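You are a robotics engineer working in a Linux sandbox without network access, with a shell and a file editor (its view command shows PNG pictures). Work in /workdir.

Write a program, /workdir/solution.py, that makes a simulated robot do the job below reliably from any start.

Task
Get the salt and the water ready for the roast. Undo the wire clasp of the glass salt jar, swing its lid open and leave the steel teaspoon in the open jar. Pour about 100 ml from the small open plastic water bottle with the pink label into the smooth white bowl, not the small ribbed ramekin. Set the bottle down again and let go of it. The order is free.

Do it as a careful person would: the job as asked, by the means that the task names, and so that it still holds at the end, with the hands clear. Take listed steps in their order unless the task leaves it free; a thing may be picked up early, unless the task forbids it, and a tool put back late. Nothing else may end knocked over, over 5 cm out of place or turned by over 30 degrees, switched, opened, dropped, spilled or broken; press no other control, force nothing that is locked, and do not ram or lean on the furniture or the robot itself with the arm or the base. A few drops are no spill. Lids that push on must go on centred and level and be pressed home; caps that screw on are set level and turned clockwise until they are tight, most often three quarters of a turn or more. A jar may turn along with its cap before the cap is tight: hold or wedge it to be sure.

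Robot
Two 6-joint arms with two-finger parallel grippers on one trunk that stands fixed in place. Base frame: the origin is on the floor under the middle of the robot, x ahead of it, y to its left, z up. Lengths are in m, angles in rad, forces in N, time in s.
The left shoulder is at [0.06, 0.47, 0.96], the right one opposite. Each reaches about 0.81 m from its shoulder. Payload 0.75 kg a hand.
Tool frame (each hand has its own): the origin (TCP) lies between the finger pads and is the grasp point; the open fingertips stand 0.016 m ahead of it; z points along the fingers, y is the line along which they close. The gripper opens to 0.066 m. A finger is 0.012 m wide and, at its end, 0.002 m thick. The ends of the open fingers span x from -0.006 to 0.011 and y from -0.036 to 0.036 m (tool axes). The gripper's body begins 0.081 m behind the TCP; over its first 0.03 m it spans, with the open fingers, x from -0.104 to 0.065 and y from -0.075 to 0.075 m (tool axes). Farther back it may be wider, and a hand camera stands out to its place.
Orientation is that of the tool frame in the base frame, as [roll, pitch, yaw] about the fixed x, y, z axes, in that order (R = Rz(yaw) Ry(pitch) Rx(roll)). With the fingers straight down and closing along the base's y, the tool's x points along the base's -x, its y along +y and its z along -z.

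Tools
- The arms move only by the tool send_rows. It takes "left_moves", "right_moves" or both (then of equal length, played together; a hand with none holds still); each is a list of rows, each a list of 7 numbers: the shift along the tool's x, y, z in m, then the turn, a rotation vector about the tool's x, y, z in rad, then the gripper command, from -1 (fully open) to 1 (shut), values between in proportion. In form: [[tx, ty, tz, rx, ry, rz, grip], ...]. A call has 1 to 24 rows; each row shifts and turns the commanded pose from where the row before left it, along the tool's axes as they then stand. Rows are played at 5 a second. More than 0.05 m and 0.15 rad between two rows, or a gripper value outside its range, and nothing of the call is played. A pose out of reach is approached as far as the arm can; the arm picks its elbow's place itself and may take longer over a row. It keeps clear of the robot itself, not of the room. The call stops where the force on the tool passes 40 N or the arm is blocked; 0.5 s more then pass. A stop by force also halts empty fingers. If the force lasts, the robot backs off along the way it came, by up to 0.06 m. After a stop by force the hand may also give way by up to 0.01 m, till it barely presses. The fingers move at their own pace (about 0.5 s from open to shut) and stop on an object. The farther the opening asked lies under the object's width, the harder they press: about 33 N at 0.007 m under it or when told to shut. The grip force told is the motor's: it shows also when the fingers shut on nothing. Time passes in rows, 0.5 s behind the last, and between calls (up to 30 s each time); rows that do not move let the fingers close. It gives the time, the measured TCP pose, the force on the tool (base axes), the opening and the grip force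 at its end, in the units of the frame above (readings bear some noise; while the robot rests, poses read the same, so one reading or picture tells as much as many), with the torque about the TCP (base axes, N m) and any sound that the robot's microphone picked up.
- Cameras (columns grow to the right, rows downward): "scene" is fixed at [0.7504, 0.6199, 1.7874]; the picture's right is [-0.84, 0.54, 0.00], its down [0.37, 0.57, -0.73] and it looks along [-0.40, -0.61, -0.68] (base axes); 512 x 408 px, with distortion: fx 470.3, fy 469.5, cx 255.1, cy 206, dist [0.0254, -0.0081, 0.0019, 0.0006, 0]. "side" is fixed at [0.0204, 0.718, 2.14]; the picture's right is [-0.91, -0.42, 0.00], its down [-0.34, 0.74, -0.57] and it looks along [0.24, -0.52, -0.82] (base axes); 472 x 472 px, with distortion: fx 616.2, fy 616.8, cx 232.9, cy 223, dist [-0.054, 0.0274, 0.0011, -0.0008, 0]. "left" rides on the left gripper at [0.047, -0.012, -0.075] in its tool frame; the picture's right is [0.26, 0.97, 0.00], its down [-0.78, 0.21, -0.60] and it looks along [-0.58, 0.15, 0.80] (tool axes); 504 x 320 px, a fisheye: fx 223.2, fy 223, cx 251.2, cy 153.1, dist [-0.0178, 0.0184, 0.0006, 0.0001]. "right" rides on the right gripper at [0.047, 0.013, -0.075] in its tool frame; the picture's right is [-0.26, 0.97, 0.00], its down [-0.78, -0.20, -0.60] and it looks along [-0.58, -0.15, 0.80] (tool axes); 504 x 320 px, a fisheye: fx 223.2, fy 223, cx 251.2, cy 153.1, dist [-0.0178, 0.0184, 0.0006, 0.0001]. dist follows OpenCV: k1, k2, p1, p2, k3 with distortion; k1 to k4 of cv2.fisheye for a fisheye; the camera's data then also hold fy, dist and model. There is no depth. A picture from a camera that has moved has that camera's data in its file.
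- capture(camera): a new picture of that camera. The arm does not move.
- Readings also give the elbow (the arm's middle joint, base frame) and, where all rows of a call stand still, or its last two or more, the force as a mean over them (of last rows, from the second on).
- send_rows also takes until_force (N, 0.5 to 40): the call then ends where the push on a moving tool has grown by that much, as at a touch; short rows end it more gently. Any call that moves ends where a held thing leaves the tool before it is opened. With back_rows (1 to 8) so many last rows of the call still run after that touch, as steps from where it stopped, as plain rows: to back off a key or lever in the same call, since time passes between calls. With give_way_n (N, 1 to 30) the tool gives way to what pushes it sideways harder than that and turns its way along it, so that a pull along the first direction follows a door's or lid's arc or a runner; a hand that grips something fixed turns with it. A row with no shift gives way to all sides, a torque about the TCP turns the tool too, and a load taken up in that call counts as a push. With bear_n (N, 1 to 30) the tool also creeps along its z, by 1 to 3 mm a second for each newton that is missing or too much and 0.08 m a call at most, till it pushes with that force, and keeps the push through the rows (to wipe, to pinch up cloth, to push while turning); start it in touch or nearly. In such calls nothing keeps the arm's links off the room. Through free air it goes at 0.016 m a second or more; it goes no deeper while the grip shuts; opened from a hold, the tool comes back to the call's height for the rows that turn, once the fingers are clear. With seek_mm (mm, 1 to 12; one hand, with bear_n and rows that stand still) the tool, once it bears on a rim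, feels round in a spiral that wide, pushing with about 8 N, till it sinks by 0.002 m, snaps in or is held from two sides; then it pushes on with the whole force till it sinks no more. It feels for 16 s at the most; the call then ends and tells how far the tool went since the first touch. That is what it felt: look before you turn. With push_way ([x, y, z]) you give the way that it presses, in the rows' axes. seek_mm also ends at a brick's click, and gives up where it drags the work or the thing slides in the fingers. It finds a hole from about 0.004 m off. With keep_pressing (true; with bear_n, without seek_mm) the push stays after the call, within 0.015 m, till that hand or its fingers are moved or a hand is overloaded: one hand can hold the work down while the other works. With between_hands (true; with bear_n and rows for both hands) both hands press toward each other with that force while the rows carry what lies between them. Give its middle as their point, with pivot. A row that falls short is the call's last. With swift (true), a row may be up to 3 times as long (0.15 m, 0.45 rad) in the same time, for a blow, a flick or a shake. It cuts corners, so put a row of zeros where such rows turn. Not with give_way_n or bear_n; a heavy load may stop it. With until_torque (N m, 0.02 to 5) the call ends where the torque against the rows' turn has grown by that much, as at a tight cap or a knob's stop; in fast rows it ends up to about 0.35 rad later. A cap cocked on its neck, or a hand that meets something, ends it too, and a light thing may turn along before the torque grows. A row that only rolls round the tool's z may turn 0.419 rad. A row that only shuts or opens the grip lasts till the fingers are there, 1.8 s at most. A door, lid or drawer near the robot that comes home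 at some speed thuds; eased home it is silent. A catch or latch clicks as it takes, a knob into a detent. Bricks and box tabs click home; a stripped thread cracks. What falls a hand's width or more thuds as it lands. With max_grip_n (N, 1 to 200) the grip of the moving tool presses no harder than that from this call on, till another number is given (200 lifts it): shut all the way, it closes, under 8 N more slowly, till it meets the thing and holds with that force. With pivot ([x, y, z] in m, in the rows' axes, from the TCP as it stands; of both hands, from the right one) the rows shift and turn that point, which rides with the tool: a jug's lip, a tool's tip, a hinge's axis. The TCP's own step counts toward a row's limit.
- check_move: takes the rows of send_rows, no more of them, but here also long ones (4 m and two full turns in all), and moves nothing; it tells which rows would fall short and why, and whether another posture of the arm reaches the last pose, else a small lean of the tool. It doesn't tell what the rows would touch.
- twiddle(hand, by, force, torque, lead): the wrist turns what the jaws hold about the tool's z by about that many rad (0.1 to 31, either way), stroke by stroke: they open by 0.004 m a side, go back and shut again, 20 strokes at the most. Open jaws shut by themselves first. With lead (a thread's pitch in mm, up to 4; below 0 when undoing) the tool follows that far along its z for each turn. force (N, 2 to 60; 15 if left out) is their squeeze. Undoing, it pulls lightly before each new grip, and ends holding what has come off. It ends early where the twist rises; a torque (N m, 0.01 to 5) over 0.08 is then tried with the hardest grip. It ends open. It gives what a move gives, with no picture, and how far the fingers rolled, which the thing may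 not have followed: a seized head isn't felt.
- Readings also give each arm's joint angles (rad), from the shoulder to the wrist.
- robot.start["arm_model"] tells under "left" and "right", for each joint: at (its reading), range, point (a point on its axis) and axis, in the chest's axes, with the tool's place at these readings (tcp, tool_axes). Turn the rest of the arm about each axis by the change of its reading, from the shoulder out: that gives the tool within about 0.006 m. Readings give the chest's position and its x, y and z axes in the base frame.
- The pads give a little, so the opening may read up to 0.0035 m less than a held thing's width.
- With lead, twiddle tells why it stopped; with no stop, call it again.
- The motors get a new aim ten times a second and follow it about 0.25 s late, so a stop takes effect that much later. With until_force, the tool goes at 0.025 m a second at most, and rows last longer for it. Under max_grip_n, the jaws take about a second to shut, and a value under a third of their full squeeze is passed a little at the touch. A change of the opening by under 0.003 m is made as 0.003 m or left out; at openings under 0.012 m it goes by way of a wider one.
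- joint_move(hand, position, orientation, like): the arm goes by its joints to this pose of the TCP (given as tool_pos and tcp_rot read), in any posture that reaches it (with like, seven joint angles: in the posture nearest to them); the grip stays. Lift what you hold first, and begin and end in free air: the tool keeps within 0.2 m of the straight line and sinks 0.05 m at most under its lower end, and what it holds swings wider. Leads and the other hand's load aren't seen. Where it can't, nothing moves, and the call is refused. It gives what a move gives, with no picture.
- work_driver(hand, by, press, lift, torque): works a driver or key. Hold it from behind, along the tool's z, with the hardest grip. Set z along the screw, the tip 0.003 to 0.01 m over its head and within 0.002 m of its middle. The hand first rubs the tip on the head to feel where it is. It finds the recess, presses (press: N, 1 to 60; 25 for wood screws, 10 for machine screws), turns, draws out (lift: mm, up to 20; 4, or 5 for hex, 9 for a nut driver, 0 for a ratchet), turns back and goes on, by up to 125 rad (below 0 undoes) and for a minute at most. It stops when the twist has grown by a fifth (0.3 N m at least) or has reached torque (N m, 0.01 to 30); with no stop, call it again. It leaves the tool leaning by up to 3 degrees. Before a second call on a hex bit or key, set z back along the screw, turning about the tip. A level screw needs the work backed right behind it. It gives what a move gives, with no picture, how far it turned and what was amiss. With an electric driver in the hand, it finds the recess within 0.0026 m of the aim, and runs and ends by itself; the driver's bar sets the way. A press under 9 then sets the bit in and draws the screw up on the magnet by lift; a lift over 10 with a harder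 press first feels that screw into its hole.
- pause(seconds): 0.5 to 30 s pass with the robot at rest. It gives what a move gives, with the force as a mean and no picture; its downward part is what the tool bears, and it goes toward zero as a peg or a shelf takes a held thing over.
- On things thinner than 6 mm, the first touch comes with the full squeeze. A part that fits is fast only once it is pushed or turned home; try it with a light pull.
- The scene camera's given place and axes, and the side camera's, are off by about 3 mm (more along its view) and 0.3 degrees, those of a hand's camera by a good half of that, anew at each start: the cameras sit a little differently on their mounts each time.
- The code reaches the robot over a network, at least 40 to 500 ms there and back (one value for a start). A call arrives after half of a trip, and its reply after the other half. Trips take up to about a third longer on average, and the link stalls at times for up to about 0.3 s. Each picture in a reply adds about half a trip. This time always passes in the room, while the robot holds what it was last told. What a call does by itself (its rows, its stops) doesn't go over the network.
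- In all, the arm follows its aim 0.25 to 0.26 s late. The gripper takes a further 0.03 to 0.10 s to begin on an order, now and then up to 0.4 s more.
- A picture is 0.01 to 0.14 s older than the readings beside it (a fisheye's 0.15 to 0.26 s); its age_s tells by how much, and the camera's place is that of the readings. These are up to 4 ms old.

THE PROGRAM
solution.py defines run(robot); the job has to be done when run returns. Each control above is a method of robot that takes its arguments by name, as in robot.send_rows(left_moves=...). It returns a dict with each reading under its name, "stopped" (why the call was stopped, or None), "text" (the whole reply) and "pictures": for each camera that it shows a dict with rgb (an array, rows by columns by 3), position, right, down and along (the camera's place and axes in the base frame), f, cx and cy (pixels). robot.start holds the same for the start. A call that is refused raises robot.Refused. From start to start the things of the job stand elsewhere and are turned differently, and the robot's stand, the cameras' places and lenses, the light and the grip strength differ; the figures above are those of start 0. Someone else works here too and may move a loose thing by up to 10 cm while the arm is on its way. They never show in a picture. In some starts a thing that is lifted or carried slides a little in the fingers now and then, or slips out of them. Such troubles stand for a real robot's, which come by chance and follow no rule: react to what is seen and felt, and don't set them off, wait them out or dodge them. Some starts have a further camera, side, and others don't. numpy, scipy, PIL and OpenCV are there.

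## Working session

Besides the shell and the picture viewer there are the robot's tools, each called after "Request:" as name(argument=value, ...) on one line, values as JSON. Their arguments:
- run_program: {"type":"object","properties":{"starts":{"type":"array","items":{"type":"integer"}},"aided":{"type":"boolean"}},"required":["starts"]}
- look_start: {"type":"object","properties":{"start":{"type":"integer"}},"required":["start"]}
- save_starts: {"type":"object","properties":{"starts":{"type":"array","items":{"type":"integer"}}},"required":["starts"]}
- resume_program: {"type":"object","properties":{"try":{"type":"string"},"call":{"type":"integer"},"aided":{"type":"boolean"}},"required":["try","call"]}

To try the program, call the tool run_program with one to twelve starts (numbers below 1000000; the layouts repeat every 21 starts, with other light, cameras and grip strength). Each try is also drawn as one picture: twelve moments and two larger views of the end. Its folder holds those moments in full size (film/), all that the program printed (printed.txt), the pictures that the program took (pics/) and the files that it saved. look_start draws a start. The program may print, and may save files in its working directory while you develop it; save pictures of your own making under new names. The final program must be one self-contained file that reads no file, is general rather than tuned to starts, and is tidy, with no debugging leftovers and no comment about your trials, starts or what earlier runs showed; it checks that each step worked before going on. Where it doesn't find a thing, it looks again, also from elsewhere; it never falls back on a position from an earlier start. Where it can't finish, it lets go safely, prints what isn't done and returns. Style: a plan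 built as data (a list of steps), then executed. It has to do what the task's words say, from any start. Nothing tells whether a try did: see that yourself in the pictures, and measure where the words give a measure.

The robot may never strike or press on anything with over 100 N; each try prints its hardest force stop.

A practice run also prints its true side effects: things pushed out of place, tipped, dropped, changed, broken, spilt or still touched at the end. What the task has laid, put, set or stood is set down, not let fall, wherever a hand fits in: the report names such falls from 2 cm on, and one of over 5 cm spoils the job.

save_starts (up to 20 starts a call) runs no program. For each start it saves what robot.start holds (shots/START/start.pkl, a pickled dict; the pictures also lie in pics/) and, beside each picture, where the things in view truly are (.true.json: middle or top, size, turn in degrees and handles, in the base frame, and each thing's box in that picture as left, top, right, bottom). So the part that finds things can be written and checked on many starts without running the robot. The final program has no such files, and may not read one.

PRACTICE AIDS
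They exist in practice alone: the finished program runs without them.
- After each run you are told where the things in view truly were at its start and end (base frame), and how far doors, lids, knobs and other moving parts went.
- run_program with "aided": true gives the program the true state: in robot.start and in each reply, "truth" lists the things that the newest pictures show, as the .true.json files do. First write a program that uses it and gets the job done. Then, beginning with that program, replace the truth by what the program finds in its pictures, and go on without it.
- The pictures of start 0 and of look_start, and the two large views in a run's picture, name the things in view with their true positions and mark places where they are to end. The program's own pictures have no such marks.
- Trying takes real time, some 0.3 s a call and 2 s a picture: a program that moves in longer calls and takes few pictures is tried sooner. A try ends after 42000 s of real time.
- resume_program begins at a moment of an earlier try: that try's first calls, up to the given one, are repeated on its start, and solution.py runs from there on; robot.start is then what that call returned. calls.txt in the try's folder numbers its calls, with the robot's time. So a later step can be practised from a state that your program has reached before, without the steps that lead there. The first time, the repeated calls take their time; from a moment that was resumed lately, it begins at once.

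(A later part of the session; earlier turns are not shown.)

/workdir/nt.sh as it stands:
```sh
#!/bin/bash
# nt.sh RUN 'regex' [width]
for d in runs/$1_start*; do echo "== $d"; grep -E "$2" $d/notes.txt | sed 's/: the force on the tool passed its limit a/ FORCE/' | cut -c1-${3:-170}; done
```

Request:
run_program(starts=[42,45,47,48,49,50,51,124], aided=true)

```text
start 42: the program ran to its end; ended at 526 s after 387 calls; force stops 0; side effects: none; picture: runs/032_start42/film.png
truly, at the start (base frame, m): wire clasp middle [0.324, -0.158, 1.029], turned to 0.0 degrees (shut 0.0, open 150.0); salt jar lid middle [0.381, -0.154, 1.03], turned to -0.0 degrees (shut 0.0, open 125.0); teaspoon middle [0.372, 0.078, 0.897], turned 45.0 degrees; salt jar middle [0.381, -0.154, 0.954], turned -86.0 degrees; water bottle middle [0.371, 0.182, 0.971], turned 89.0 degrees; white bowl middle [0.687, -0.089, 0.925], turned -69.0 degrees; potato chunk middle [0.271, -0.449, 0.97], turned -120.0 degrees; rosemary sprig middle [0.369, -0.468, 0.973], turned -146.0 degrees; potato chunk middle [0.331, -0.418, 0.963], turned -29.0 degrees; red onion slice middle [0.327, -0.459, 0.952], turned 2.0 degrees; green pepper strip middle [0.287, -0.486, 0.951], turned -23.0 degrees; rosemary sprig middle [0.372, -0.428, 0.966], turned -92.0 degrees; green pepper strip middle [0.344, -0.481, 0.95], turned 172.0 degrees; white onion slice middle [0.333, -0.553, 0.959], turned -90.0 degrees; potato chunk middle [0.291, -0.434, 0.936], turned 79.0 degrees; rosemary sprig middle [0.371, -0.397, 0.959], turned 14.0 degrees
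truly, at the end (base frame, m): wire clasp middle [0.312, -0.152, 0.982], turned to 139.7 degrees (shut 0.0, open 150.0); salt jar lid middle [0.475, -0.15, 1.063], turned to 125.0 degrees (shut 0.0, open 125.0); teaspoon middle [0.391, -0.153, 0.976], turned 167.0 degrees; salt jar middle [0.384, -0.151, 0.954], turned -89.0 degrees; water bottle middle [0.367, 0.182, 0.971], turned 88.0 degrees; white bowl middle [0.687, -0.089, 0.925], turned -69.0 degrees; potato chunk middle [0.271, -0.449, 0.97], turned -120.0 degrees; green pepper strip middle [0.287, -0.486, 0.951], turned -23.0 degrees; potato chunk middle [0.331, -0.418, 0.963], turned -29.0 degrees; red onion slice middle [0.327, -0.459, 0.952], turned 2.0 degrees; rosemary sprig middle [0.369, -0.468, 0.973], turned -146.0 degrees; potato chunk middle [0.291, -0.434, 0.936], turned 79.0 degrees; white onion slice middle [0.333, -0.553, 0.959], turned -90.0 degrees; tomato wedge middle [0.298, -0.472, 0.928], turned 149.0 degrees; potato chunk middle [0.313, -0.561, 0.953], turned 150.0 degrees; green pepper strip middle [0.344, -0.481, 0.95], turned 172.0 degrees
truly, parts that move: wire clasp turns from 0 (shut) to 150 (open) degrees: 0 at the start, 0 to 139.7 on the way, 139.7 at the end; salt jar lid turns from 0 (shut) to 125 (open) degrees: -0 at the start, -0 to 125 on the way, 125 at the end; cutlery drawer slides from 0 (shut) to 400 (open) mm: 0 at the start, 0 to 0 on the way, 0 at the end

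start 45: the program ran to its end; ended at 1021 s after 749 calls; force stops 0; side effects: none; picture: runs/032_start45/film.png
truly, at the start (base frame, m): wire clasp middle [0.438, 0.032, 1.029], turned to 0.0 degrees (shut 0.0, open 150.0); salt jar lid middle [0.404, -0.014, 1.03], turned to -0.0 degrees (shut 0.0, open 125.0); teaspoon middle [0.371, 0.224, 0.897], turned 106.0 degrees; salt jar middle [0.404, -0.014, 0.954], turned 144.0 degrees; water bottle middle [0.546, 0.317, 0.971], turned -25.0 degrees; white bowl middle [0.615, 0.074, 0.925], turned -171.0 degrees; rosemary sprig middle [0.318, -0.423, 0.968], turned 165.0 degrees; tomato wedge middle [0.294, -0.487, 0.95], turned -65.0 degrees; tomato wedge middle [0.334, -0.482, 0.949], turned -5.0 degrees; white onion slice middle [0.283, -0.403, 0.959], turned -90.0 degrees; rosemary sprig middle [0.345, -0.448, 0.95], turned 126.0 degrees; red pepper strip middle [0.29, -0.43, 0.944], turned -9.0 degrees; potato chunk middle [0.263, -0.411, 0.953], turned 150.0 degrees; rosemary sprig middle [0.384, -0.479, 0.953], turned -64.0 degrees; potato chunk middle [0.289, -0.461, 0.929], turned -5.0 degrees; potato chunk middle [0.341, -0.52, 0.937], turned -99.0 degrees
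truly, at the end (base frame, m): wire clasp middle [0.454, 0.039, 0.982], turned to 141.1 degrees (shut 0.0, open 150.0); salt jar lid middle [0.336, -0.073, 1.063], turned to 125.0 degrees (shut 0.0, open 125.0); teaspoon middle [0.404, -0.021, 0.98], turned 91.0 degrees; salt jar middle [0.402, -0.01, 0.954], turned 134.0 degrees; water bottle middle [0.547, 0.317, 0.971], turned -7.0 degrees; white bowl middle [0.615, 0.074, 0.925], turned -171.0 degrees; white onion slice middle [0.283, -0.403, 0.959], turned -90.0 degrees; rosemary sprig middle [0.318, -0.423, 0.968], turned 165.0 degrees; tomato wedge middle [0.294, -0.487, 0.95], turned -65.0 degrees; potato chunk middle [0.263, -0.411, 0.953], turned 150.0 degrees; red pepper strip middle [0.29, -0.43, 0.944], turned -9.0 degrees; tomato wedge middle [0.334, -0.482, 0.949], turned -5.0 degrees; potato chunk middle [0.289, -0.461, 0.929], turned -5.0 degrees; green pepper strip middle [0.237, -0.336, 0.951], turned -23.0 degrees; rosemary sprig middle [0.345, -0.448, 0.95], turned 126.0 degrees; pan handle middle [0.24, -0.427, 0.922], turned to -0.0 degrees (shut 0.0, open 95.0)
truly, parts that move: wire clasp turns from 0 (shut) to 150 (open) degrees: 0 at the start, 0 to 141.1 on the way, 141.1 at the end; salt jar lid turns from 0 (shut) to 125 (open) degrees: -0 at the start, -0 to 125 on the way, 125 at the end; cutlery drawer slides from 0 (shut) to 400 (open) mm: 0 at the start, 0 to 0 on the way, 0 at the end; pan handle turns from 0 (shut) to 95 (open) degrees: -0 at the start, -0 to -0 on the way, -0 at the end

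start 47: the program ran to its end; ended at 741 s after 448 calls; force stops 0; side effects: none; picture: runs/032_start47/film.png
truly, at the start (base frame, m): wire clasp middle [0.345, 0.03, 1.029], turned to 0.0 degrees (shut 0.0, open 150.0); salt jar lid middle [0.313, -0.017, 1.03], turned to -0.0 degrees (shut 0.0, open 125.0); teaspoon middle [0.458, 0.082, 0.897], turned -47.0 degrees; salt jar middle [0.313, -0.017, 0.954], turned 145.0 degrees; water bottle middle [0.365, 0.206, 0.971], turned -50.0 degrees; white bowl middle [0.675, 0.066, 0.925], turned 33.0 degrees; rosemary sprig middle [0.318, -0.423, 0.968], turned 165.0 degrees; tomato wedge middle [0.294, -0.487, 0.95], turned -65.0 degrees; white onion slice middle [0.283, -0.403, 0.959], turned -90.0 degrees; tomato wedge middle [0.334, -0.482, 0.949], turned -5.0 degrees; rosemary sprig middle [0.345, -0.448, 0.95], turned 126.0 degrees; red pepper strip middle [0.29, -0.43, 0.944], turned -9.0 degrees; potato chunk middle [0.263, -0.411, 0.953], turned 150.0 degrees; rosemary sprig middle [0.384, -0.479, 0.953], turned -64.0 degrees; potato chunk middle [0.289, -0.461, 0.929], turned -5.0 degrees; potato chunk middle [0.341, -0.52, 0.937], turned -99.0 degrees
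truly, at the end (base frame, m): wire clasp middle [0.358, 0.039, 0.983], turned to 138.7 degrees (shut 0.0, open 150.0); salt jar lid middle [0.259, -0.092, 1.063], turned to 125.0 degrees (shut 0.0, open 125.0); teaspoon middle [0.312, -0.031, 0.979], turned 97.0 degrees; salt jar middle [0.314, -0.019, 0.954], turned 143.0 degrees; water bottle middle [0.364, 0.204, 0.971], turned -50.0 degrees; white bowl middle [0.675, 0.066, 0.925], turned 33.0 degrees; tomato wedge middle [0.294, -0.487, 0.95], turned -65.0 degrees; white onion slice middle [0.283, -0.403, 0.959], turned -90.0 degrees; rosemary sprig middle [0.318, -0.423, 0.968], turned 165.0 degrees; potato chunk middle [0.263, -0.411, 0.953], turned 150.0 degrees; red pepper strip middle [0.29, -0.43, 0.944], turned -9.0 degrees; tomato wedge middle [0.334, -0.482, 0.949], turned -5.0 degrees; potato chunk middle [0.289, -0.461, 0.929], turned -5.0 degrees; rosemary sprig middle [0.345, -0.448, 0.95], turned 126.0 degrees; pan handle middle [0.24, -0.427, 0.922], turned to -0.0 degrees (shut 0.0, open 95.0); green pepper strip middle [0.237, -0.336, 0.951], turned -23.0 degrees
truly, parts that move: wire clasp turns from 0 (shut) to 150 (open) degrees: 0 at the start, 0 to 138.7 on the way, 138.7 at the end; salt jar lid turns from 0 (shut) to 125 (open) degrees: -0 at the start, -0 to 125 on the way, 125 at the end; pan handle turns from 0 (shut) to 95 (open) degrees: -0 at the start, -0 to -0 on the way, -0 at the end

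start 48: the program ran to its end; ended at 692 s after 467 calls; force stops 0; side effects: none; picture: runs/032_start48/film.png
truly, at the start (base frame, m): wire clasp middle [0.338, -0.046, 1.029], turned to 0.0 degrees (shut 0.0, open 150.0); salt jar lid middle [0.395, -0.042, 1.03], turned to -0.0 degrees (shut 0.0, open 125.0); teaspoon middle [0.364, 0.091, 0.897], turned 49.0 degrees; salt jar middle [0.395, -0.042, 0.954], turned -86.0 degrees; water bottle middle [0.563, 0.282, 0.971], turned 64.0 degrees; white bowl middle [0.639, 0.023, 0.925], turned 26.0 degrees; white onion slice middle [0.333, -0.453, 0.959], turned -90.0 degrees; rosemary sprig middle [0.368, -0.473, 0.968], turned 165.0 degrees; potato chunk middle [0.313, -0.461, 0.953], turned 150.0 degrees; red pepper strip middle [0.34, -0.48, 0.944], turned -9.0 degrees; tomato wedge middle [0.344, -0.537, 0.95], turned -65.0 degrees; rosemary sprig middle [0.369, -0.368, 0.973], turned -146.0 degrees; green pepper strip middle [0.287, -0.386, 0.951], turned -23.0 degrees; potato chunk middle [0.327, -0.428, 0.939], turned -179.0 degrees; rosemary sprig middle [0.395, -0.498, 0.95], turned 126.0 degrees; tomato wedge middle [0.384, -0.532, 0.949], turned -5.0 degrees
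truly, at the end (base frame, m): wire clasp middle [0.322, -0.04, 0.983], turned to 136.5 degrees (shut 0.0, open 150.0); salt jar lid middle [0.487, -0.038, 1.063], turned to 125.0 degrees (shut 0.0, open 125.0); teaspoon middle [0.397, -0.052, 0.981], turned 94.0 degrees; salt jar middle [0.396, -0.039, 0.954], turned -89.0 degrees; water bottle middle [0.565, 0.281, 0.971], turned 65.0 degrees; white bowl middle [0.639, 0.023, 0.925], turned 26.0 degrees; white onion slice middle [0.333, -0.453, 0.959], turned -90.0 degrees; potato chunk middle [0.313, -0.461, 0.953], turned 150.0 degrees; potato chunk middle [0.271, -0.349, 0.97], turned -120.0 degrees; green pepper strip middle [0.287, -0.386, 0.951], turned -23.0 degrees; rosemary sprig middle [0.368, -0.473, 0.968], turned 165.0 degrees; red pepper strip middle [0.34, -0.48, 0.944], turned -9.0 degrees; tomato wedge middle [0.344, -0.537, 0.95], turned -65.0 degrees; potato chunk middle [0.327, -0.428, 0.939], turned -179.0 degrees; pan handle middle [0.29, -0.477, 0.922], turned to -0.0 degrees (shut 0.0, open 95.0); rosemary sprig middle [0.369, -0.368, 0.973], turned -146.0 degrees
truly, parts that move: wire clasp turns from 0 (shut) to 150 (open) degrees: 0 at the start, 0 to 136.5 on the way, 136.5 at the end; salt jar lid turns from 0 (shut) to 125 (open) degrees: -0 at the start, -0 to 125 on the way, 125 at the end; pan handle turns from 0 (shut) to 95 (open) degrees: -0 at the start, -0 to -0 on the way, -0 at the end; cutlery drawer slides from 0 (shut) to 400 (open) mm: 0 at the start, 0 to 0 on the way, 0 at the end

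start 49: the program ran to its end; ended at 656 s after 448 calls; force stops 0; side effects: none; picture: runs/032_start49/film.png
truly, at the start (base frame, m): wire clasp middle [0.46, -0.087, 1.029], turned to 0.0 degrees (shut 0.0, open 150.0); salt jar lid middle [0.411, -0.059, 1.03], turned to -0.0 degrees (shut 0.0, open 125.0); teaspoon middle [0.446, 0.123, 0.897], turned -56.0 degrees; salt jar middle [0.411, -0.059, 0.954], turned 60.0 degrees; water bottle middle [0.557, 0.284, 0.971], turned 64.0 degrees; white bowl middle [0.591, 0.03, 0.925], turned 87.0 degrees; white onion slice middle [0.333, -0.453, 0.959], turned -90.0 degrees; rosemary sprig middle [0.368, -0.473, 0.968], turned 165.0 degrees; potato chunk middle [0.313, -0.461, 0.953], turned 150.0 degrees; red pepper strip middle [0.34, -0.48, 0.944], turned -9.0 degrees; tomato wedge middle [0.344, -0.537, 0.95], turned -65.0 degrees; rosemary sprig middle [0.369, -0.368, 0.973], turned -146.0 degrees; green pepper strip middle [0.287, -0.386, 0.951], turned -23.0 degrees; potato chunk middle [0.327, -0.428, 0.939], turned -179.0 degrees; potato chunk middle [0.271, -0.349, 0.97], turned -120.0 degrees; rosemary sprig middle [0.395, -0.498, 0.95], turned 126.0 degrees
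truly, at the end (base frame, m): wire clasp middle [0.482, -0.096, 0.986], turned to 127.9 degrees (shut 0.0, open 150.0); salt jar lid middle [0.334, -0.019, 1.063], turned to 125.0 degrees (shut 0.0, open 125.0); teaspoon middle [0.421, -0.042, 0.974], turned -88.0 degrees; salt jar middle [0.415, -0.061, 0.954], turned 63.0 degrees; water bottle middle [0.557, 0.281, 0.971], turned 95.0 degrees; white bowl middle [0.591, 0.03, 0.925], turned 87.0 degrees; white onion slice middle [0.333, -0.453, 0.959], turned -90.0 degrees; potato chunk middle [0.271, -0.349, 0.97], turned -120.0 degrees; potato chunk middle [0.313, -0.461, 0.953], turned 150.0 degrees; green pepper strip middle [0.287, -0.386, 0.951], turned -23.0 degrees; rosemary sprig middle [0.368, -0.473, 0.968], turned 165.0 degrees; red pepper strip middle [0.34, -0.48, 0.944], turned -9.0 degrees; tomato wedge middle [0.344, -0.537, 0.95], turned -65.0 degrees; potato chunk middle [0.327, -0.428, 0.939], turned -179.0 degrees; pan handle middle [0.29, -0.477, 0.922], turned to -0.0 degrees (shut 0.0, open 95.0); potato chunk middle [0.291, -0.401, 0.93], turned 170.0 degrees
truly, parts that move: wire clasp turns from 0 (shut) to 150 (open) degrees: 0 at the start, 0 to 127.9 on the way, 127.9 at the end; salt jar lid turns from 0 (shut) to 125 (open) degrees: -0 at the start, -0 to 125 on the way, 125 at the end; pan handle turns from 0 (shut) to 95 (open) degrees: -0 at the start, -0 to -0 on the way, -0 at the end; cutlery drawer slides from 0 (shut) to 400 (open) mm: 0 at the start, 0 to 0 on the way, 0 at the end

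start 50: the program ran to its end; ended at 526 s after 461 calls; force stops 0; side effects: none; picture: runs/032_start50/film.png
truly, at the start (base frame, m): wire clasp middle [0.321, -0.042, 1.029], turned to 0.0 degrees (shut 0.0, open 150.0); salt jar lid middle [0.352, 0.006, 1.03], turned to -0.0 degrees (shut 0.0, open 125.0); teaspoon middle [0.34, 0.193, 0.897], turned 29.0 degrees; salt jar middle [0.352, 0.006, 0.954], turned -33.0 degrees; water bottle middle [0.493, 0.261, 0.971], turned 7.0 degrees; white bowl middle [0.687, 0.089, 0.925], turned -86.0 degrees; rosemary sprig middle [0.318, -0.423, 0.968], turned 165.0 degrees; tomato wedge middle [0.294, -0.487, 0.95], turned -65.0 degrees; tomato wedge middle [0.334, -0.482, 0.949], turned -5.0 degrees; white onion slice middle [0.283, -0.403, 0.959], turned -90.0 degrees; rosemary sprig middle [0.345, -0.448, 0.95], turned 126.0 degrees; red pepper strip middle [0.29, -0.43, 0.944], turned -9.0 degrees; potato chunk middle [0.263, -0.411, 0.953], turned 150.0 degrees; rosemary sprig middle [0.384, -0.479, 0.953], turned -64.0 degrees; potato chunk middle [0.289, -0.461, 0.929], turned -5.0 degrees; potato chunk middle [0.341, -0.52, 0.937], turned -99.0 degrees
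truly, at the end (base frame, m): wire clasp middle [0.315, -0.05, 0.981], turned to 145.5 degrees (shut 0.0, open 150.0); salt jar lid middle [0.404, 0.085, 1.063], turned to 125.0 degrees (shut 0.0, open 125.0); teaspoon middle [0.364, 0.007, 0.978], turned -176.0 degrees; salt jar middle [0.354, 0.009, 0.954], turned -34.0 degrees; water bottle middle [0.494, 0.262, 0.971], turned 7.0 degrees; white bowl middle [0.687, 0.089, 0.925], turned -86.0 degrees; tomato wedge middle [0.294, -0.487, 0.95], turned -65.0 degrees; white onion slice middle [0.283, -0.403, 0.959], turned -90.0 degrees; rosemary sprig middle [0.318, -0.423, 0.968], turned 165.0 degrees; potato chunk middle [0.263, -0.411, 0.953], turned 150.0 degrees; red pepper strip middle [0.29, -0.43, 0.944], turned -9.0 degrees; tomato wedge middle [0.334, -0.482, 0.949], turned -5.0 degrees; potato chunk middle [0.289, -0.461, 0.929], turned -5.0 degrees; rosemary sprig middle [0.345, -0.448, 0.95], turned 126.0 degrees; pan handle middle [0.24, -0.427, 0.922], turned to -0.0 degrees (shut 0.0, open 95.0); green pepper strip middle [0.237, -0.336, 0.951], turned -23.0 degrees
truly, parts that move: wire clasp turns from 0 (shut) to 150 (open) degrees: 0 at the start, 0 to 145.5 on the way, 145.5 at the end; salt jar lid turns from 0 (shut) to 125 (open) degrees: -0 at the start, -0 to 125 on the way, 125 at the end; pan handle turns from 0 (shut) to 95 (open) degrees: -0 at the start, -0 to -0 on the way, -0 at the end; cutlery drawer slides from 0 (shut) to 400 (open) mm: 0 at the start, 0 to 0 on the way, 0 at the end

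start 51: the program ran to its end; ended at 455 s after 385 calls; force stops 0; side effects: none; picture: runs/032_start51/film.png
truly, at the start (base frame, m): wire clasp middle [0.377, 0.011, 1.029], turned to 0.0 degrees (shut 0.0, open 150.0); salt jar lid middle [0.434, 0.018, 1.03], turned to -0.0 degrees (shut 0.0, open 125.0); teaspoon middle [0.388, 0.231, 0.897], turned -11.0 degrees; salt jar middle [0.434, 0.018, 0.954], turned -83.0 degrees; water bottle middle [0.48, 0.319, 0.971], turned 25.0 degrees; white bowl middle [0.615, 0.091, 0.925], turned -174.0 degrees; rosemary sprig middle [0.318, -0.423, 0.968], turned 165.0 degrees; tomato wedge middle [0.294, -0.487, 0.95], turned -65.0 degrees; tomato wedge middle [0.334, -0.482, 0.949], turned -5.0 degrees; white onion slice middle [0.283, -0.403, 0.959], turned -90.0 degrees; rosemary sprig middle [0.345, -0.448, 0.95], turned 126.0 degrees; red pepper strip middle [0.29, -0.43, 0.944], turned -9.0 degrees; potato chunk middle [0.263, -0.411, 0.953], turned 150.0 degrees; rosemary sprig middle [0.384, -0.479, 0.953], turned -64.0 degrees; potato chunk middle [0.289, -0.461, 0.929], turned -5.0 degrees; potato chunk middle [0.341, -0.52, 0.937], turned -99.0 degrees
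truly, at the end (base frame, m): wire clasp middle [0.351, 0.007, 0.995], turned to 104.5 degrees (shut 0.0, open 150.0); salt jar lid middle [0.523, 0.024, 1.063], turned to 125.0 degrees (shut 0.0, open 125.0); teaspoon middle [0.434, 0.003, 0.981], turned 100.0 degrees; salt jar middle [0.432, 0.015, 0.954], turned -84.0 degrees; water bottle middle [0.482, 0.318, 0.971], turned 26.0 degrees; white bowl middle [0.615, 0.091, 0.925], turned -174.0 degrees; rosemary sprig middle [0.318, -0.423, 0.968], turned 165.0 degrees; white onion slice middle [0.283, -0.403, 0.959], turned -90.0 degrees; tomato wedge middle [0.294, -0.487, 0.95], turned -65.0 degrees; potato chunk middle [0.263, -0.411, 0.953], turned 150.0 degrees; red pepper strip middle [0.29, -0.43, 0.944], turned -9.0 degrees; tomato wedge middle [0.334, -0.482, 0.949], turned -5.0 degrees; potato chunk middle [0.289, -0.461, 0.929], turned -5.0 degrees; rosemary sprig middle [0.345, -0.448, 0.95], turned 126.0 degrees; potato chunk middle [0.277, -0.378, 0.939], turned -179.0 degrees; green pepper strip middle [0.237, -0.336, 0.951], turned -23.0 degrees
truly, parts that move: wire clasp turns from 0 (shut) to 150 (open) degrees: 0 at the start, 0 to 129 on the way, 104.5 at the end; salt jar lid turns from 0 (shut) to 125 (open) degrees: -0 at the start, -0 to 125 on the way, 125 at the end; cutlery drawer slides from 0 (shut) to 400 (open) mm: 0 at the start, 0 to 0 on the way, 0 at the end

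start 124: the program ran to its end; ended at 693 s after 512 calls; force stops 0; side effects: none; picture: runs/032_start124/film.png
truly, at the start (base frame, m): wire clasp middle [0.663, -0.097, 1.029], turned to 0.0 degrees (shut 0.0, open 150.0); salt jar lid middle [0.606, -0.093, 1.03], turned to -0.0 degrees (shut 0.0, open 125.0); teaspoon middle [0.406, -0.009, 0.897], turned 94.0 degrees; salt jar middle [0.606, -0.093, 0.954], turned 86.0 degrees; water bottle middle [0.507, 0.272, 0.971], turned -89.0 degrees; white bowl middle [0.629, 0.056, 0.925], turned 175.0 degrees; white onion slice middle [0.333, -0.453, 0.959], turned -90.0 degrees; rosemary sprig middle [0.368, -0.473, 0.968], turned 165.0 degrees; potato chunk middle [0.313, -0.461, 0.953], turned 150.0 degrees; red pepper strip middle [0.34, -0.48, 0.944], turned -9.0 degrees; tomato wedge middle [0.344, -0.537, 0.95], turned -65.0 degrees; rosemary sprig middle [0.369, -0.368, 0.973], turned -146.0 degrees; green pepper strip middle [0.287, -0.386, 0.951], turned -23.0 degrees; potato chunk middle [0.327, -0.428, 0.939], turned -179.0 degrees; rosemary sprig middle [0.395, -0.498, 0.95], turned 126.0 degrees; tomato wedge middle [0.384, -0.532, 0.949], turned -5.0 degrees
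truly, at the end (base frame, m): wire clasp middle [0.655, -0.127, 1.025], turned to 31.7 degrees (shut 0.0, open 150.0); salt jar lid middle [0.517, -0.044, 1.063], turned to 125.0 degrees (shut 0.0, open 125.0); teaspoon middle [0.604, -0.094, 0.977], turned 139.0 degrees; salt jar middle [0.595, -0.091, 0.954], turned 59.0 degrees; water bottle middle [0.504, 0.274, 0.971], turned -88.0 degrees; white bowl middle [0.629, 0.056, 0.925], turned 175.0 degrees; white onion slice middle [0.333, -0.453, 0.959], turned -90.0 degrees; potato chunk middle [0.271, -0.349, 0.97], turned -120.0 degrees; potato chunk middle [0.313, -0.461, 0.953], turned 150.0 degrees; green pepper strip middle [0.287, -0.386, 0.951], turned -23.0 degrees; rosemary sprig middle [0.368, -0.473, 0.968], turned 165.0 degrees; red pepper strip middle [0.34, -0.48, 0.944], turned -9.0 degrees; tomato wedge middle [0.344, -0.537, 0.95], turned -65.0 degrees; potato chunk middle [0.327, -0.428, 0.939], turned -179.0 degrees; pan handle middle [0.29, -0.477, 0.922], turned to -0.0 degrees (shut 0.0, open 95.0); potato chunk middle [0.291, -0.401, 0.93], turned 170.0 degrees
truly, parts that move: wire clasp turns from 0 (shut) to 150 (open) degrees: 0 at the start, 0 to 31.7 on the way, 31.7 at the end; salt jar lid turns from 0 (shut) to 125 (open) degrees: -0 at the start, -0 to 125 on the way, 125 at the end; pan handle turns from 0 (shut) to 95 (open) degrees: -0 at the start, -0 to -0 on the way, -0 at the end; cutlery drawer slides from 0 (shut) to 400 (open) mm: 0 at the start, 0 to 0 on the way, 0 at the end
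```

```bash
cd /workdir; ./nt.sh 032 'POURED|TROUBLE|STOP|heard|MOVED|REFUSED|cpu' 150 | head -70; awk '/STEP undo/{f=1} f' runs/032_start124/notes.txt | cut -c1-150 | head -70
```

```text
== runs/032_start124
154 v48 t214 POURED 184.000 87.000 97.000
232 v60 t316 TROUBLE the fingertips do not get in behind the clasp
316 v74 t423 TROUBLE the clasp is still shut
475 v101 t646    REFUSED joint_move it found no way there; nothing moved
476 v101 t649    REFUSED joint_move it found no way there; nothing moved
510 v106 t693 cpu 81.055
== runs/032_start42
155 v48 t229 POURED 181.000 85.000 96.000
387 v95 t526 cpu 49.225
== runs/032_start45
148 v48 t224 POURED 188.000 87.000 101.000
280 v75 t399 TROUBLE the clasp is still shut
445 v108 t616     heard: thud
473 v115 t651 TROUBLE the lid has not stayed open
603 v141 t824 TROUBLE the spoon is not in the fingers
659 v152 t901    STOP stopped in row 6 (left hand): the held thing left the tool; the comman ([-0.752 0.471 1.302 0.082 1.71 -2.552] [-0.9 0.2 -0.7 -0
659 v152 t901 TROUBLE the left hand was stopped on its way: stopped in row 6 (left hand): the held thing left the tool; the commanded pose is now the 
749 v169 t1021 cpu 83.704
== runs/032_start47
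146 v48 t253 POURED 173.000 69.000 104.000
371 v92 t621    REFUSED joint_move it found no way there; nothing moved
447 v102 t741 cpu 74.027
== runs/032_start48
150 v48 t232 POURED 206.000 104.000 102.000
467 v106 t692 cpu 70.812
== runs/032_start49
148 v48 t224 POURED 164.000 68.000 96.000
448 v105 t656 cpu 85.823
== runs/032_start50
110 v33 t112    REFUSED joint_move it found no way there; nothing moved
150 v48 t184 POURED 189.000 87.000 102.000
153 v49 t186    REFUSED joint_move it found no way there; nothing moved
423 v104 t484    REFUSED joint_move it found no way there; nothing moved
458 v109 t526 cpu 53.019
== runs/032_start51
146 v48 t186 POURED 177.000 75.000 102.000
385 v95 t455 cpu 48.681
170 v52 t233 STEP undo the clasp
192 v57 t258 locate jar [0.6083 -0.0956 1.037] 0.398
198 v58 t266 clasp [357 0.3724] 0.428
198 v58 t266 arms {left:(inf None) right:(11.642 (0.524 0.873 -1.571))}
207 v60 t281 jar at hand [0.6087 -0.0958 1.037] 0.513 [0.0004 -0.0002 0.0001]
214 v60 t292 wedged 0.000 [-0.0026 -0.0011 0.0143] 0.000
220 v60 t300 wedged -0.002 [-0.0015 0.0006 0.0045] 0.000
221 v60 t301    truth jar [0.606 -0.096 0.954 82 0]
226 v60 t308 wedged 0.002 [-0.0015 -0.0016 0.0108] 0.000
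232 v60 t316 wedged 0.000 [-0.001 0 0.0072] 0.000
232 v60 t316 TROUBLE the fingertips do not get in behind the clasp
234 v60 t321 STEP undo the clasp
250 v65 t336 locate jar [0.6088 -0.0982 1.038] 0.434
259 v66 t350 clasp [351.8 -0.3724] 0.458
259 v66 t350 arms {left:(inf None) right:(11.038 (0.524 0.785 -1.571))}
271 v68 t365 jar at hand [0.6097 -0.0979 1.039] 0.582 [0.0008 0.0004 0.0012]
278 v68 t376 wedged 0.000 [-0.002 -0.0015 0.0111] 0.000
284 v68 t384 wedged -0.002 [0.0007 -0.003 0.0032] 0.000
290 v68 t392 wedged 0.002 [-0.0026 0.0006 0.0008] 0.000
291 v68 t394    truth clasp [10.1]
291 v68 t394 spread 9.800 0.100 [-0.0036 0.0023 0.0015]
292 v68 t395    truth clasp [14]
292 v68 t395 spread 18.000 0.000 [-0.0022 0.0006 0.0002]
293 v68 t397 spread 25.900 0.000 [-0.002 0.0006 0.0007]
294 v68 t398 spread 33.800 0.000 [-0.0022 0.0007 0.001]
296 v68 t402    truth jar [0.606 -0.098 0.954 78 0]
312 v73 t418 locate jar [0.6089 -0.1008 1.038] 0.448
316 v74 t423 clasp [348.3 14.34] 0.488
316 v74 t423 TROUBLE the clasp is still shut
318 v74 t426 STEP undo the clasp
332 v79 t439 locate jar [0.6088 -0.1002 1.038] 0.442
335 v80 t442 clasp [340 13.59] 0.329
335 v80 t442 arms {left:(inf None) right:(7.948 (0.087 0.960 1.571))}
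339 v82 t445 jar at hand [0.6083 -0.0974 1.039] 0.548 [-0.0014 0.0024 0.0012]
346 v82 t456 wedged 0.000 [0.0011 -0.002 0.0066] 0.000
352 v82 t464 wedged -0.002 [-0 -0.0004 0.0056] 0.000
358 v82 t473 wedged 0.002 [-0.0025 -0.0019 0.0032] 0.000
359 v82 t474 spread 10.100 0.000 [-0.0015 -0.0015 0.0035]
360 v82 t476    truth clasp [16.1]
360 v82 t476 spread 18.000 0.000 [-0.0006 -0.0029 0.0032]
361 v82 t477 spread 25.900 0.100 [-0.0009 -0.0023 0.0036]
362 v82 t479 spread 34.100 0.000 [-0.0023 -0.0017 0.0038]
378 v87 t495 locate jar [0.6073 -0.1016 1.039] 0.440
381 v88 t498 clasp [336.4 18.25] 0.328
381 v88 t498 STEP swing the lid open
381 v88 t498 arms {left:(inf None) right:(inf None)}
381 v88 t498 arms {left:(inf None) right:(3.045 (-1.571 1.134 -1.571 0.250))}
398 v89 t523    truth clasp [31.5]
398 v89 t523 under [0.001 -0.0009 0.0093] (-28.300 -9.900 -3.400)
399 v89 t527    truth lid [52.6]
399 v89 t527    truth jar [0.608 -0.098 0.955 80 1]
400 v89 t531    truth lid [125]
400 v89 t531    truth jar [0.595 -0.091 0.954 59 0]
400 v89 t531 lifted [0.0011 0 -0.0001] (18.600 10.900 3.800)
416 v94 t547 locate jar [0.5965 -0.0924 1.037] 0.529
419 v95 t550 lid [-31 125.3] 0.345
419 v95 t550 STEP leave the teaspoon in the jar
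419 v95 t550 spoon plan right None None
437 v99 t587 locate spoon [0.4083 -0.0105 0.89 1.638] 0.331
437 v99 t587 pinch 2.397 [40 0 0] -0.031
450 v100 t612 spoon at hand [0.4085 -0.0105 0.8905 1.641] 0.470 [0.0003 -0 0.0005 0.0025]
456 v100 t620 touch down 3.000 3.571
457 v100 t621 touch down 6.000 5.563
458 v100 t623 touch down 9.000 9.569
459 v100 t624 touch down 12.000 12.961
460 v100 t625 touch down 15.000 13.666
461 v100 t627 touch down 18.000 13.770
461 v100 t627 down [0.0028 0.0001 -0.0006] (2.300 -0.500 10.500)
462 v100 t629    truth spoon [0.411 -0.008 0.898 95 8]
462 v100 t629 gap 6.500
```

View /workdir/runs/032_start124/film.png

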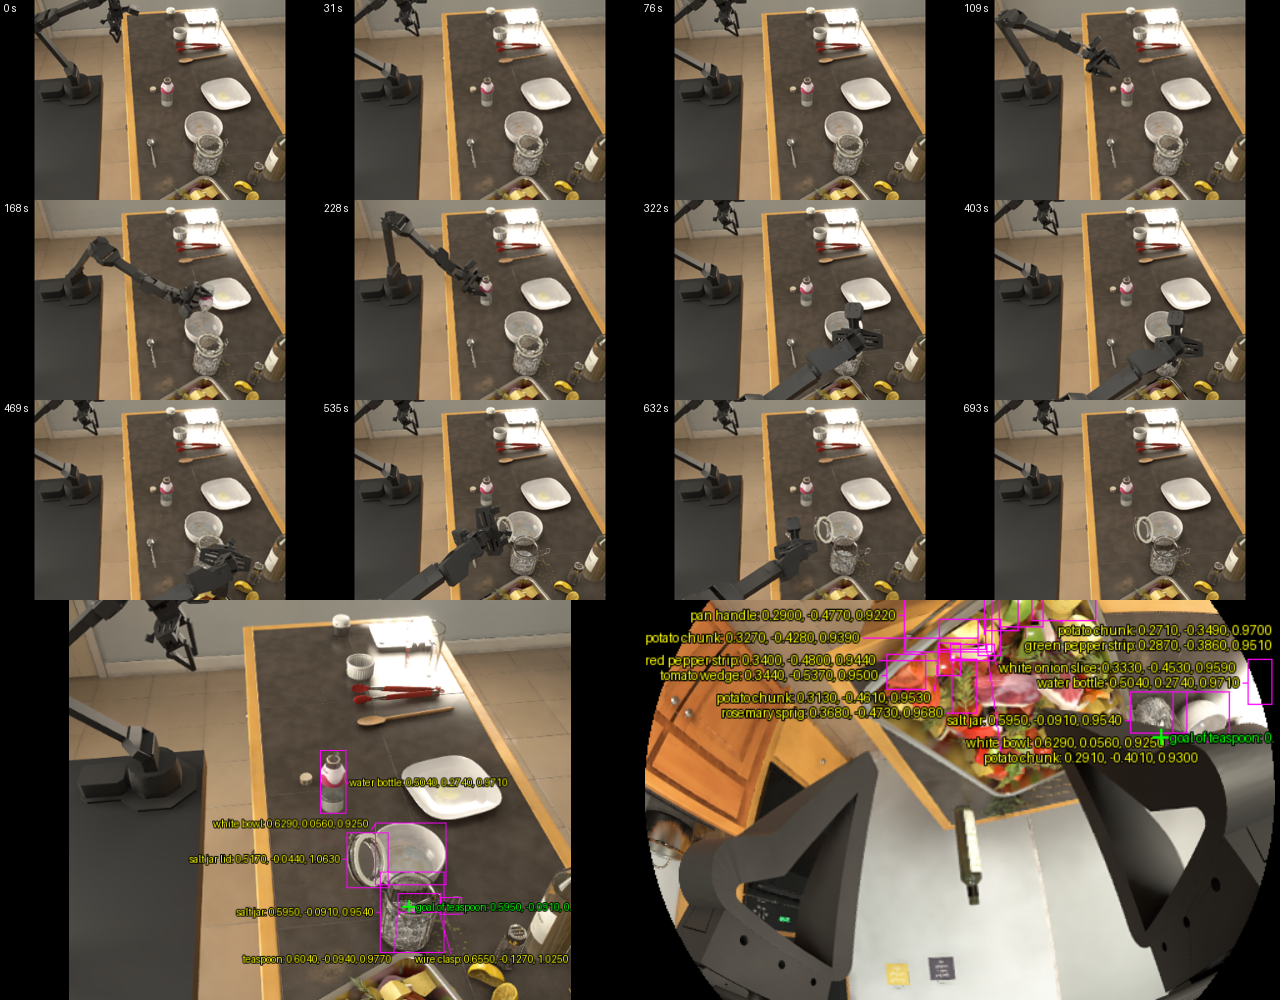

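```bash
cd /workdir && awk '/STEP undo/{f=1} f' runs/032_start45/notes.txt | grep -v 'touch down' | cut -c1-140 | head -120
```

```text
165 v52 t248 STEP undo the clasp
188 v57 t275 locate jar [0.4118 -0.0182 1.036] 0.460
201 v59 t292 clasp [54.08 -0.7448] 0.397
201 v59 t292 arms {left:(2.523 (0.000 -0.436 -1.571)) right:(8.737 (0.524 -0.175 -1.571))}
223 v64 t322 locate jar [0.4024 -0.0148 1.041] 0.482
230 v66 t330 clasp [52.08 -0.9311] 0.373
241 v68 t344 jar at hand [0.4048 -0.0117 1.041] 0.652 [0.0039 0 -0.0002]
245 v68 t352 wedged 0.000 [0.0002 0.0014 0.0072] 0.000
248 v68 t357 wedged -0.002 [-0.0002 0.0006 0.0041] 0.000
251 v68 t362 wedged 0.002 [-0.0024 0.0024 0.0027] 0.000
252 v68 t364    truth jar [0.407 -0.013 0.956 144 2]
252 v68 t364 spread 8.300 0.100 [-0.0048 0.0027 0.0057]
253 v68 t365    truth jar [0.407 -0.008 0.957 138 3]
253 v68 t365 spread 18.300 0.000 [-0.0065 0.0021 0.0069]
254 v68 t367    truth jar [0.408 -0.005 0.959 137 6]
254 v68 t367 spread 25.700 0.100 [-0.0057 0.0013 0.0075]
255 v68 t369 spread 34.200 0.900 [-0.0048 0.002 0.0076]
256 v68 t370    truth jar [0.403 -0.009 0.954 134 0]
271 v73 t386 locate jar [0.4014 -0.0109 1.041] 0.463
280 v75 t399 clasp [43.37 -0.3724] 0.397
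280 v75 t399 TROUBLE the clasp is still shut
282 v75 t402 STEP undo the clasp
304 v80 t430 locate jar [0.4104 -0.013 1.036] 0.448
316 v82 t445 clasp [44.71 -1.117] 0.425
316 v82 t445 arms {left:(2.796 (0.000 -0.436 1.571)) right:(8.554 (0.524 0.262 1.571))}
337 v87 t470 locate jar [0.4016 -0.0102 1.041] 0.489
345 v89 t480 clasp [42.29 -0.7448] 0.395
355 v91 t491 jar at hand [0.4022 -0.0106 1.041] 0.624 [0.0002 -0.0007 0.0006]
362 v91 t503 wedged 0.000 [-0.0002 -0.0006 0.0003] 0.000
363 v91 t504    truth clasp [23.4]
363 v91 t504 spread 10.000 0.100 [0.0013 -0.0006 -0.0003]
364 v91 t506 spread 17.900 0.100 [0.0015 -0.0007 -0.0014]
365 v91 t508    truth clasp [37.6]
365 v91 t508 spread 26.000 0.100 [0.0015 -0.0009 -0.002]
366 v91 t509    truth clasp [59.5]
366 v91 t509 spread 34.100 0.000 [0.0012 -0.0007 -0.0024]
385 v96 t532 locate jar [0.4007 -0.0115 1.041] 0.484
391 v98 t538 clasp [43.67 61.45] 0.410
391 v98 t538 STEP swing the lid open
391 v98 t538 arms {left:(0.161 (0.623 -0.175 -0.524 3.142 2.356)) right:(inf None)}
391 v98 t538 arms {left:(0.161 (0.623 -0.175 -0.524 3.142 2.356)) right:(inf None)}
399 v100 t549 jar at hand [0.3996 -0.015 1.041] 0.394
406 v100 t563    truth clasp [139.8]
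406 v100 t563 swept [0.0007 -0.0016 0.0023]
425 v105 t587 locate jar [0.4005 -0.0113 1.041] 0.495
431 v107 t594 clasp [43.17 143.2] 0.355
431 v107 t594 arms {left:(0.090 (1.047 1.309 -1.571 1)) right:(4.201 (-1.920 1.134 1.571 0.750))}
444 v108 t611 under [0.0012 0.0011 0.0063] (-13.200 11.000 -1.500)
445 v108 t616     heard: thud
446 v108 t620 lifted [0.0018 0.0026 0.0079] (-3.500 24.200 -8.100)
467 v113 t644 locate jar [0.4009 -0.0113 1.041] 0.458
473 v115 t651 clasp [42.54 142.6] 0.397
473 v115 t651 TROUBLE the lid has not stayed open
475 v115 t655 STEP swing the lid open
494 v120 t677 locate jar [0.4099 -0.0143 1.037] 0.451
506 v122 t692 clasp [42.75 141.1] 0.388
506 v122 t692 arms {left:(0.095 (1.047 1.309 -1.571 1)) right:(4.609 (-1.920 1.134 1.571 0.750))}
527 v127 t718 locate jar [0.4009 -0.0115 1.041] 0.506
533 v129 t724 clasp [42.29 143.9] 0.419
549 v130 t745 under [0.0008 -0.001 0.0018] (-8.200 7.700 1.400)
550 v130 t750    truth lid [57.8]
551 v130 t754    truth lid [125]
551 v130 t754 lifted [0.0001 0.0006 -0.0009] (-3.500 24.100 -7.800)
571 v135 t778 locate jar [0.4003 -0.0119 1.039] 0.641
574 v136 t781 lid [42.5 125.3] 0.637
574 v136 t781 STEP leave the teaspoon in the jar
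574 v136 t781 spoon plan left None None
586 v140 t797 locate spoon [0.3728 0.2223 0.892 1.843] 0.357
586 v140 t797 pinch 0.336 [20 0 0] -0.031
594 v141 t810 spoon at hand [0.3718 0.2228 0.8908 1.835] 0.493 [-0.001 0.0005 -0.0012 -0.0075]
602 v141 t821 down [0.0007 -0.002 0.0118] (4.500 -2.500 5.200)
603 v141 t824 gap 0.000
603 v141 t824 TROUBLE the spoon is not in the fingers
605 v141 t828 STEP leave the teaspoon in the jar
605 v141 t828 spoon plan left None None
621 v146 t848 locate jar [0.4001 -0.0119 1.039] 0.640
624 v147 t851 lid [42.5 125.3] 0.632
636 v151 t865 locate spoon [0.3728 0.222 0.8912 1.84] 0.365
636 v151 t865 pinch 0.335 [20 0 0] -0.031
644 v152 t877 spoon at hand [0.3723 0.2225 0.8925 1.838] 0.482 [-0.0005 0.0005 0.0012 -0.0025]
657 v152 t896 down [0.0019 -0.0001 -0.0021] (10.700 -9.900 16.600)
658 v152 t898 gap 6.800
659 v152 t901    truth spoon [0.367 0.222 0.897 106 13]
659 v152 t901    STOP stopped in row 6 (left hand): the held thing left the tool; the comman ([-0.752 0.471 1.302 0.082 1.71 -2.552] [-0.9 0
659 v152 t901 TROUBLE the left hand was stopped on its way: stopped in row 6 (left hand): the held thing left the tool; the commanded pose i
661 v152 t904 STEP leave the teaspoon in the jar
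661 v152 t904 spoon plan left None None
677 v157 t925 locate jar [0.4003 -0.0119 1.039] 0.652
680 v158 t928 lid [43 126.1] 0.637
692 v162 t942 locate spoon [0.3693 0.2208 0.8905 1.873] 0.336
692 v162 t942 pinch 0.336 [20 0 0] -0.031
700 v163 t954 spoon at hand [0.3673 0.2215 0.8907 1.873] 0.441 [-0.002 0.0008 0.0002 0]
712 v163 t971 down [0.0019 -0.0008 -0.0002] (10.200 -9.800 17.100)
713 v163 t974 gap 6.500
714 v163 t976    truth spoon [0.366 0.224 0.953 105 16]
715 v163 t977    truth spoon [0.368 0.221 0.957 104 16]
716 v163 t979    truth spoon [0.381 0.069 1.112 86 50]
718 v164 t980 jar before spoon ([0.4005 -0.0119 1.038] 0.615) [0.4003 -0.0119 1.039]
718 v164 t980 stand 0.319 (1.676 0.401 0.000 0.016)
719 v164 t982    truth spoon [0.36 0.036 1.154 87 69]
721 v164 t984    truth spoon [0.404 -0.029 1.11 87 70]
723 v164 t986    truth spoon [0.404 -0.03 1.106 89 70]
724 v164 t988    truth spoon [0.408 -0.03 1.104 88 70]
725 v164 t989    truth spoon [0.406 -0.031 1.094 90 69]
726 v164 t990    truth spoon [0.404 -0.031 1.105 89 70]
727 v164 t993    truth spoon [0.404 -0.018 1.004 87 70]
728 v164 t996    truth spoon [0.404 -0.016 0.987 86 71]
728 v164 t996 in [0.0001 0.0004 0.0097] (2.900 -2.100 6.500)
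729 v164 t998    truth spoon [0.404 -0.024 0.983 89 61]
736 v166 t1007    truth spoon [0.404 -0.022 0.981 90 60]
746 v169 t1016 locate jar [0.4003 -0.0119 1.039] 0.619
746 v169 t1016 leaning 0.194
746 v169 t1016 STEP take the hands away
749 v169 t1021 cpu 83.704
```

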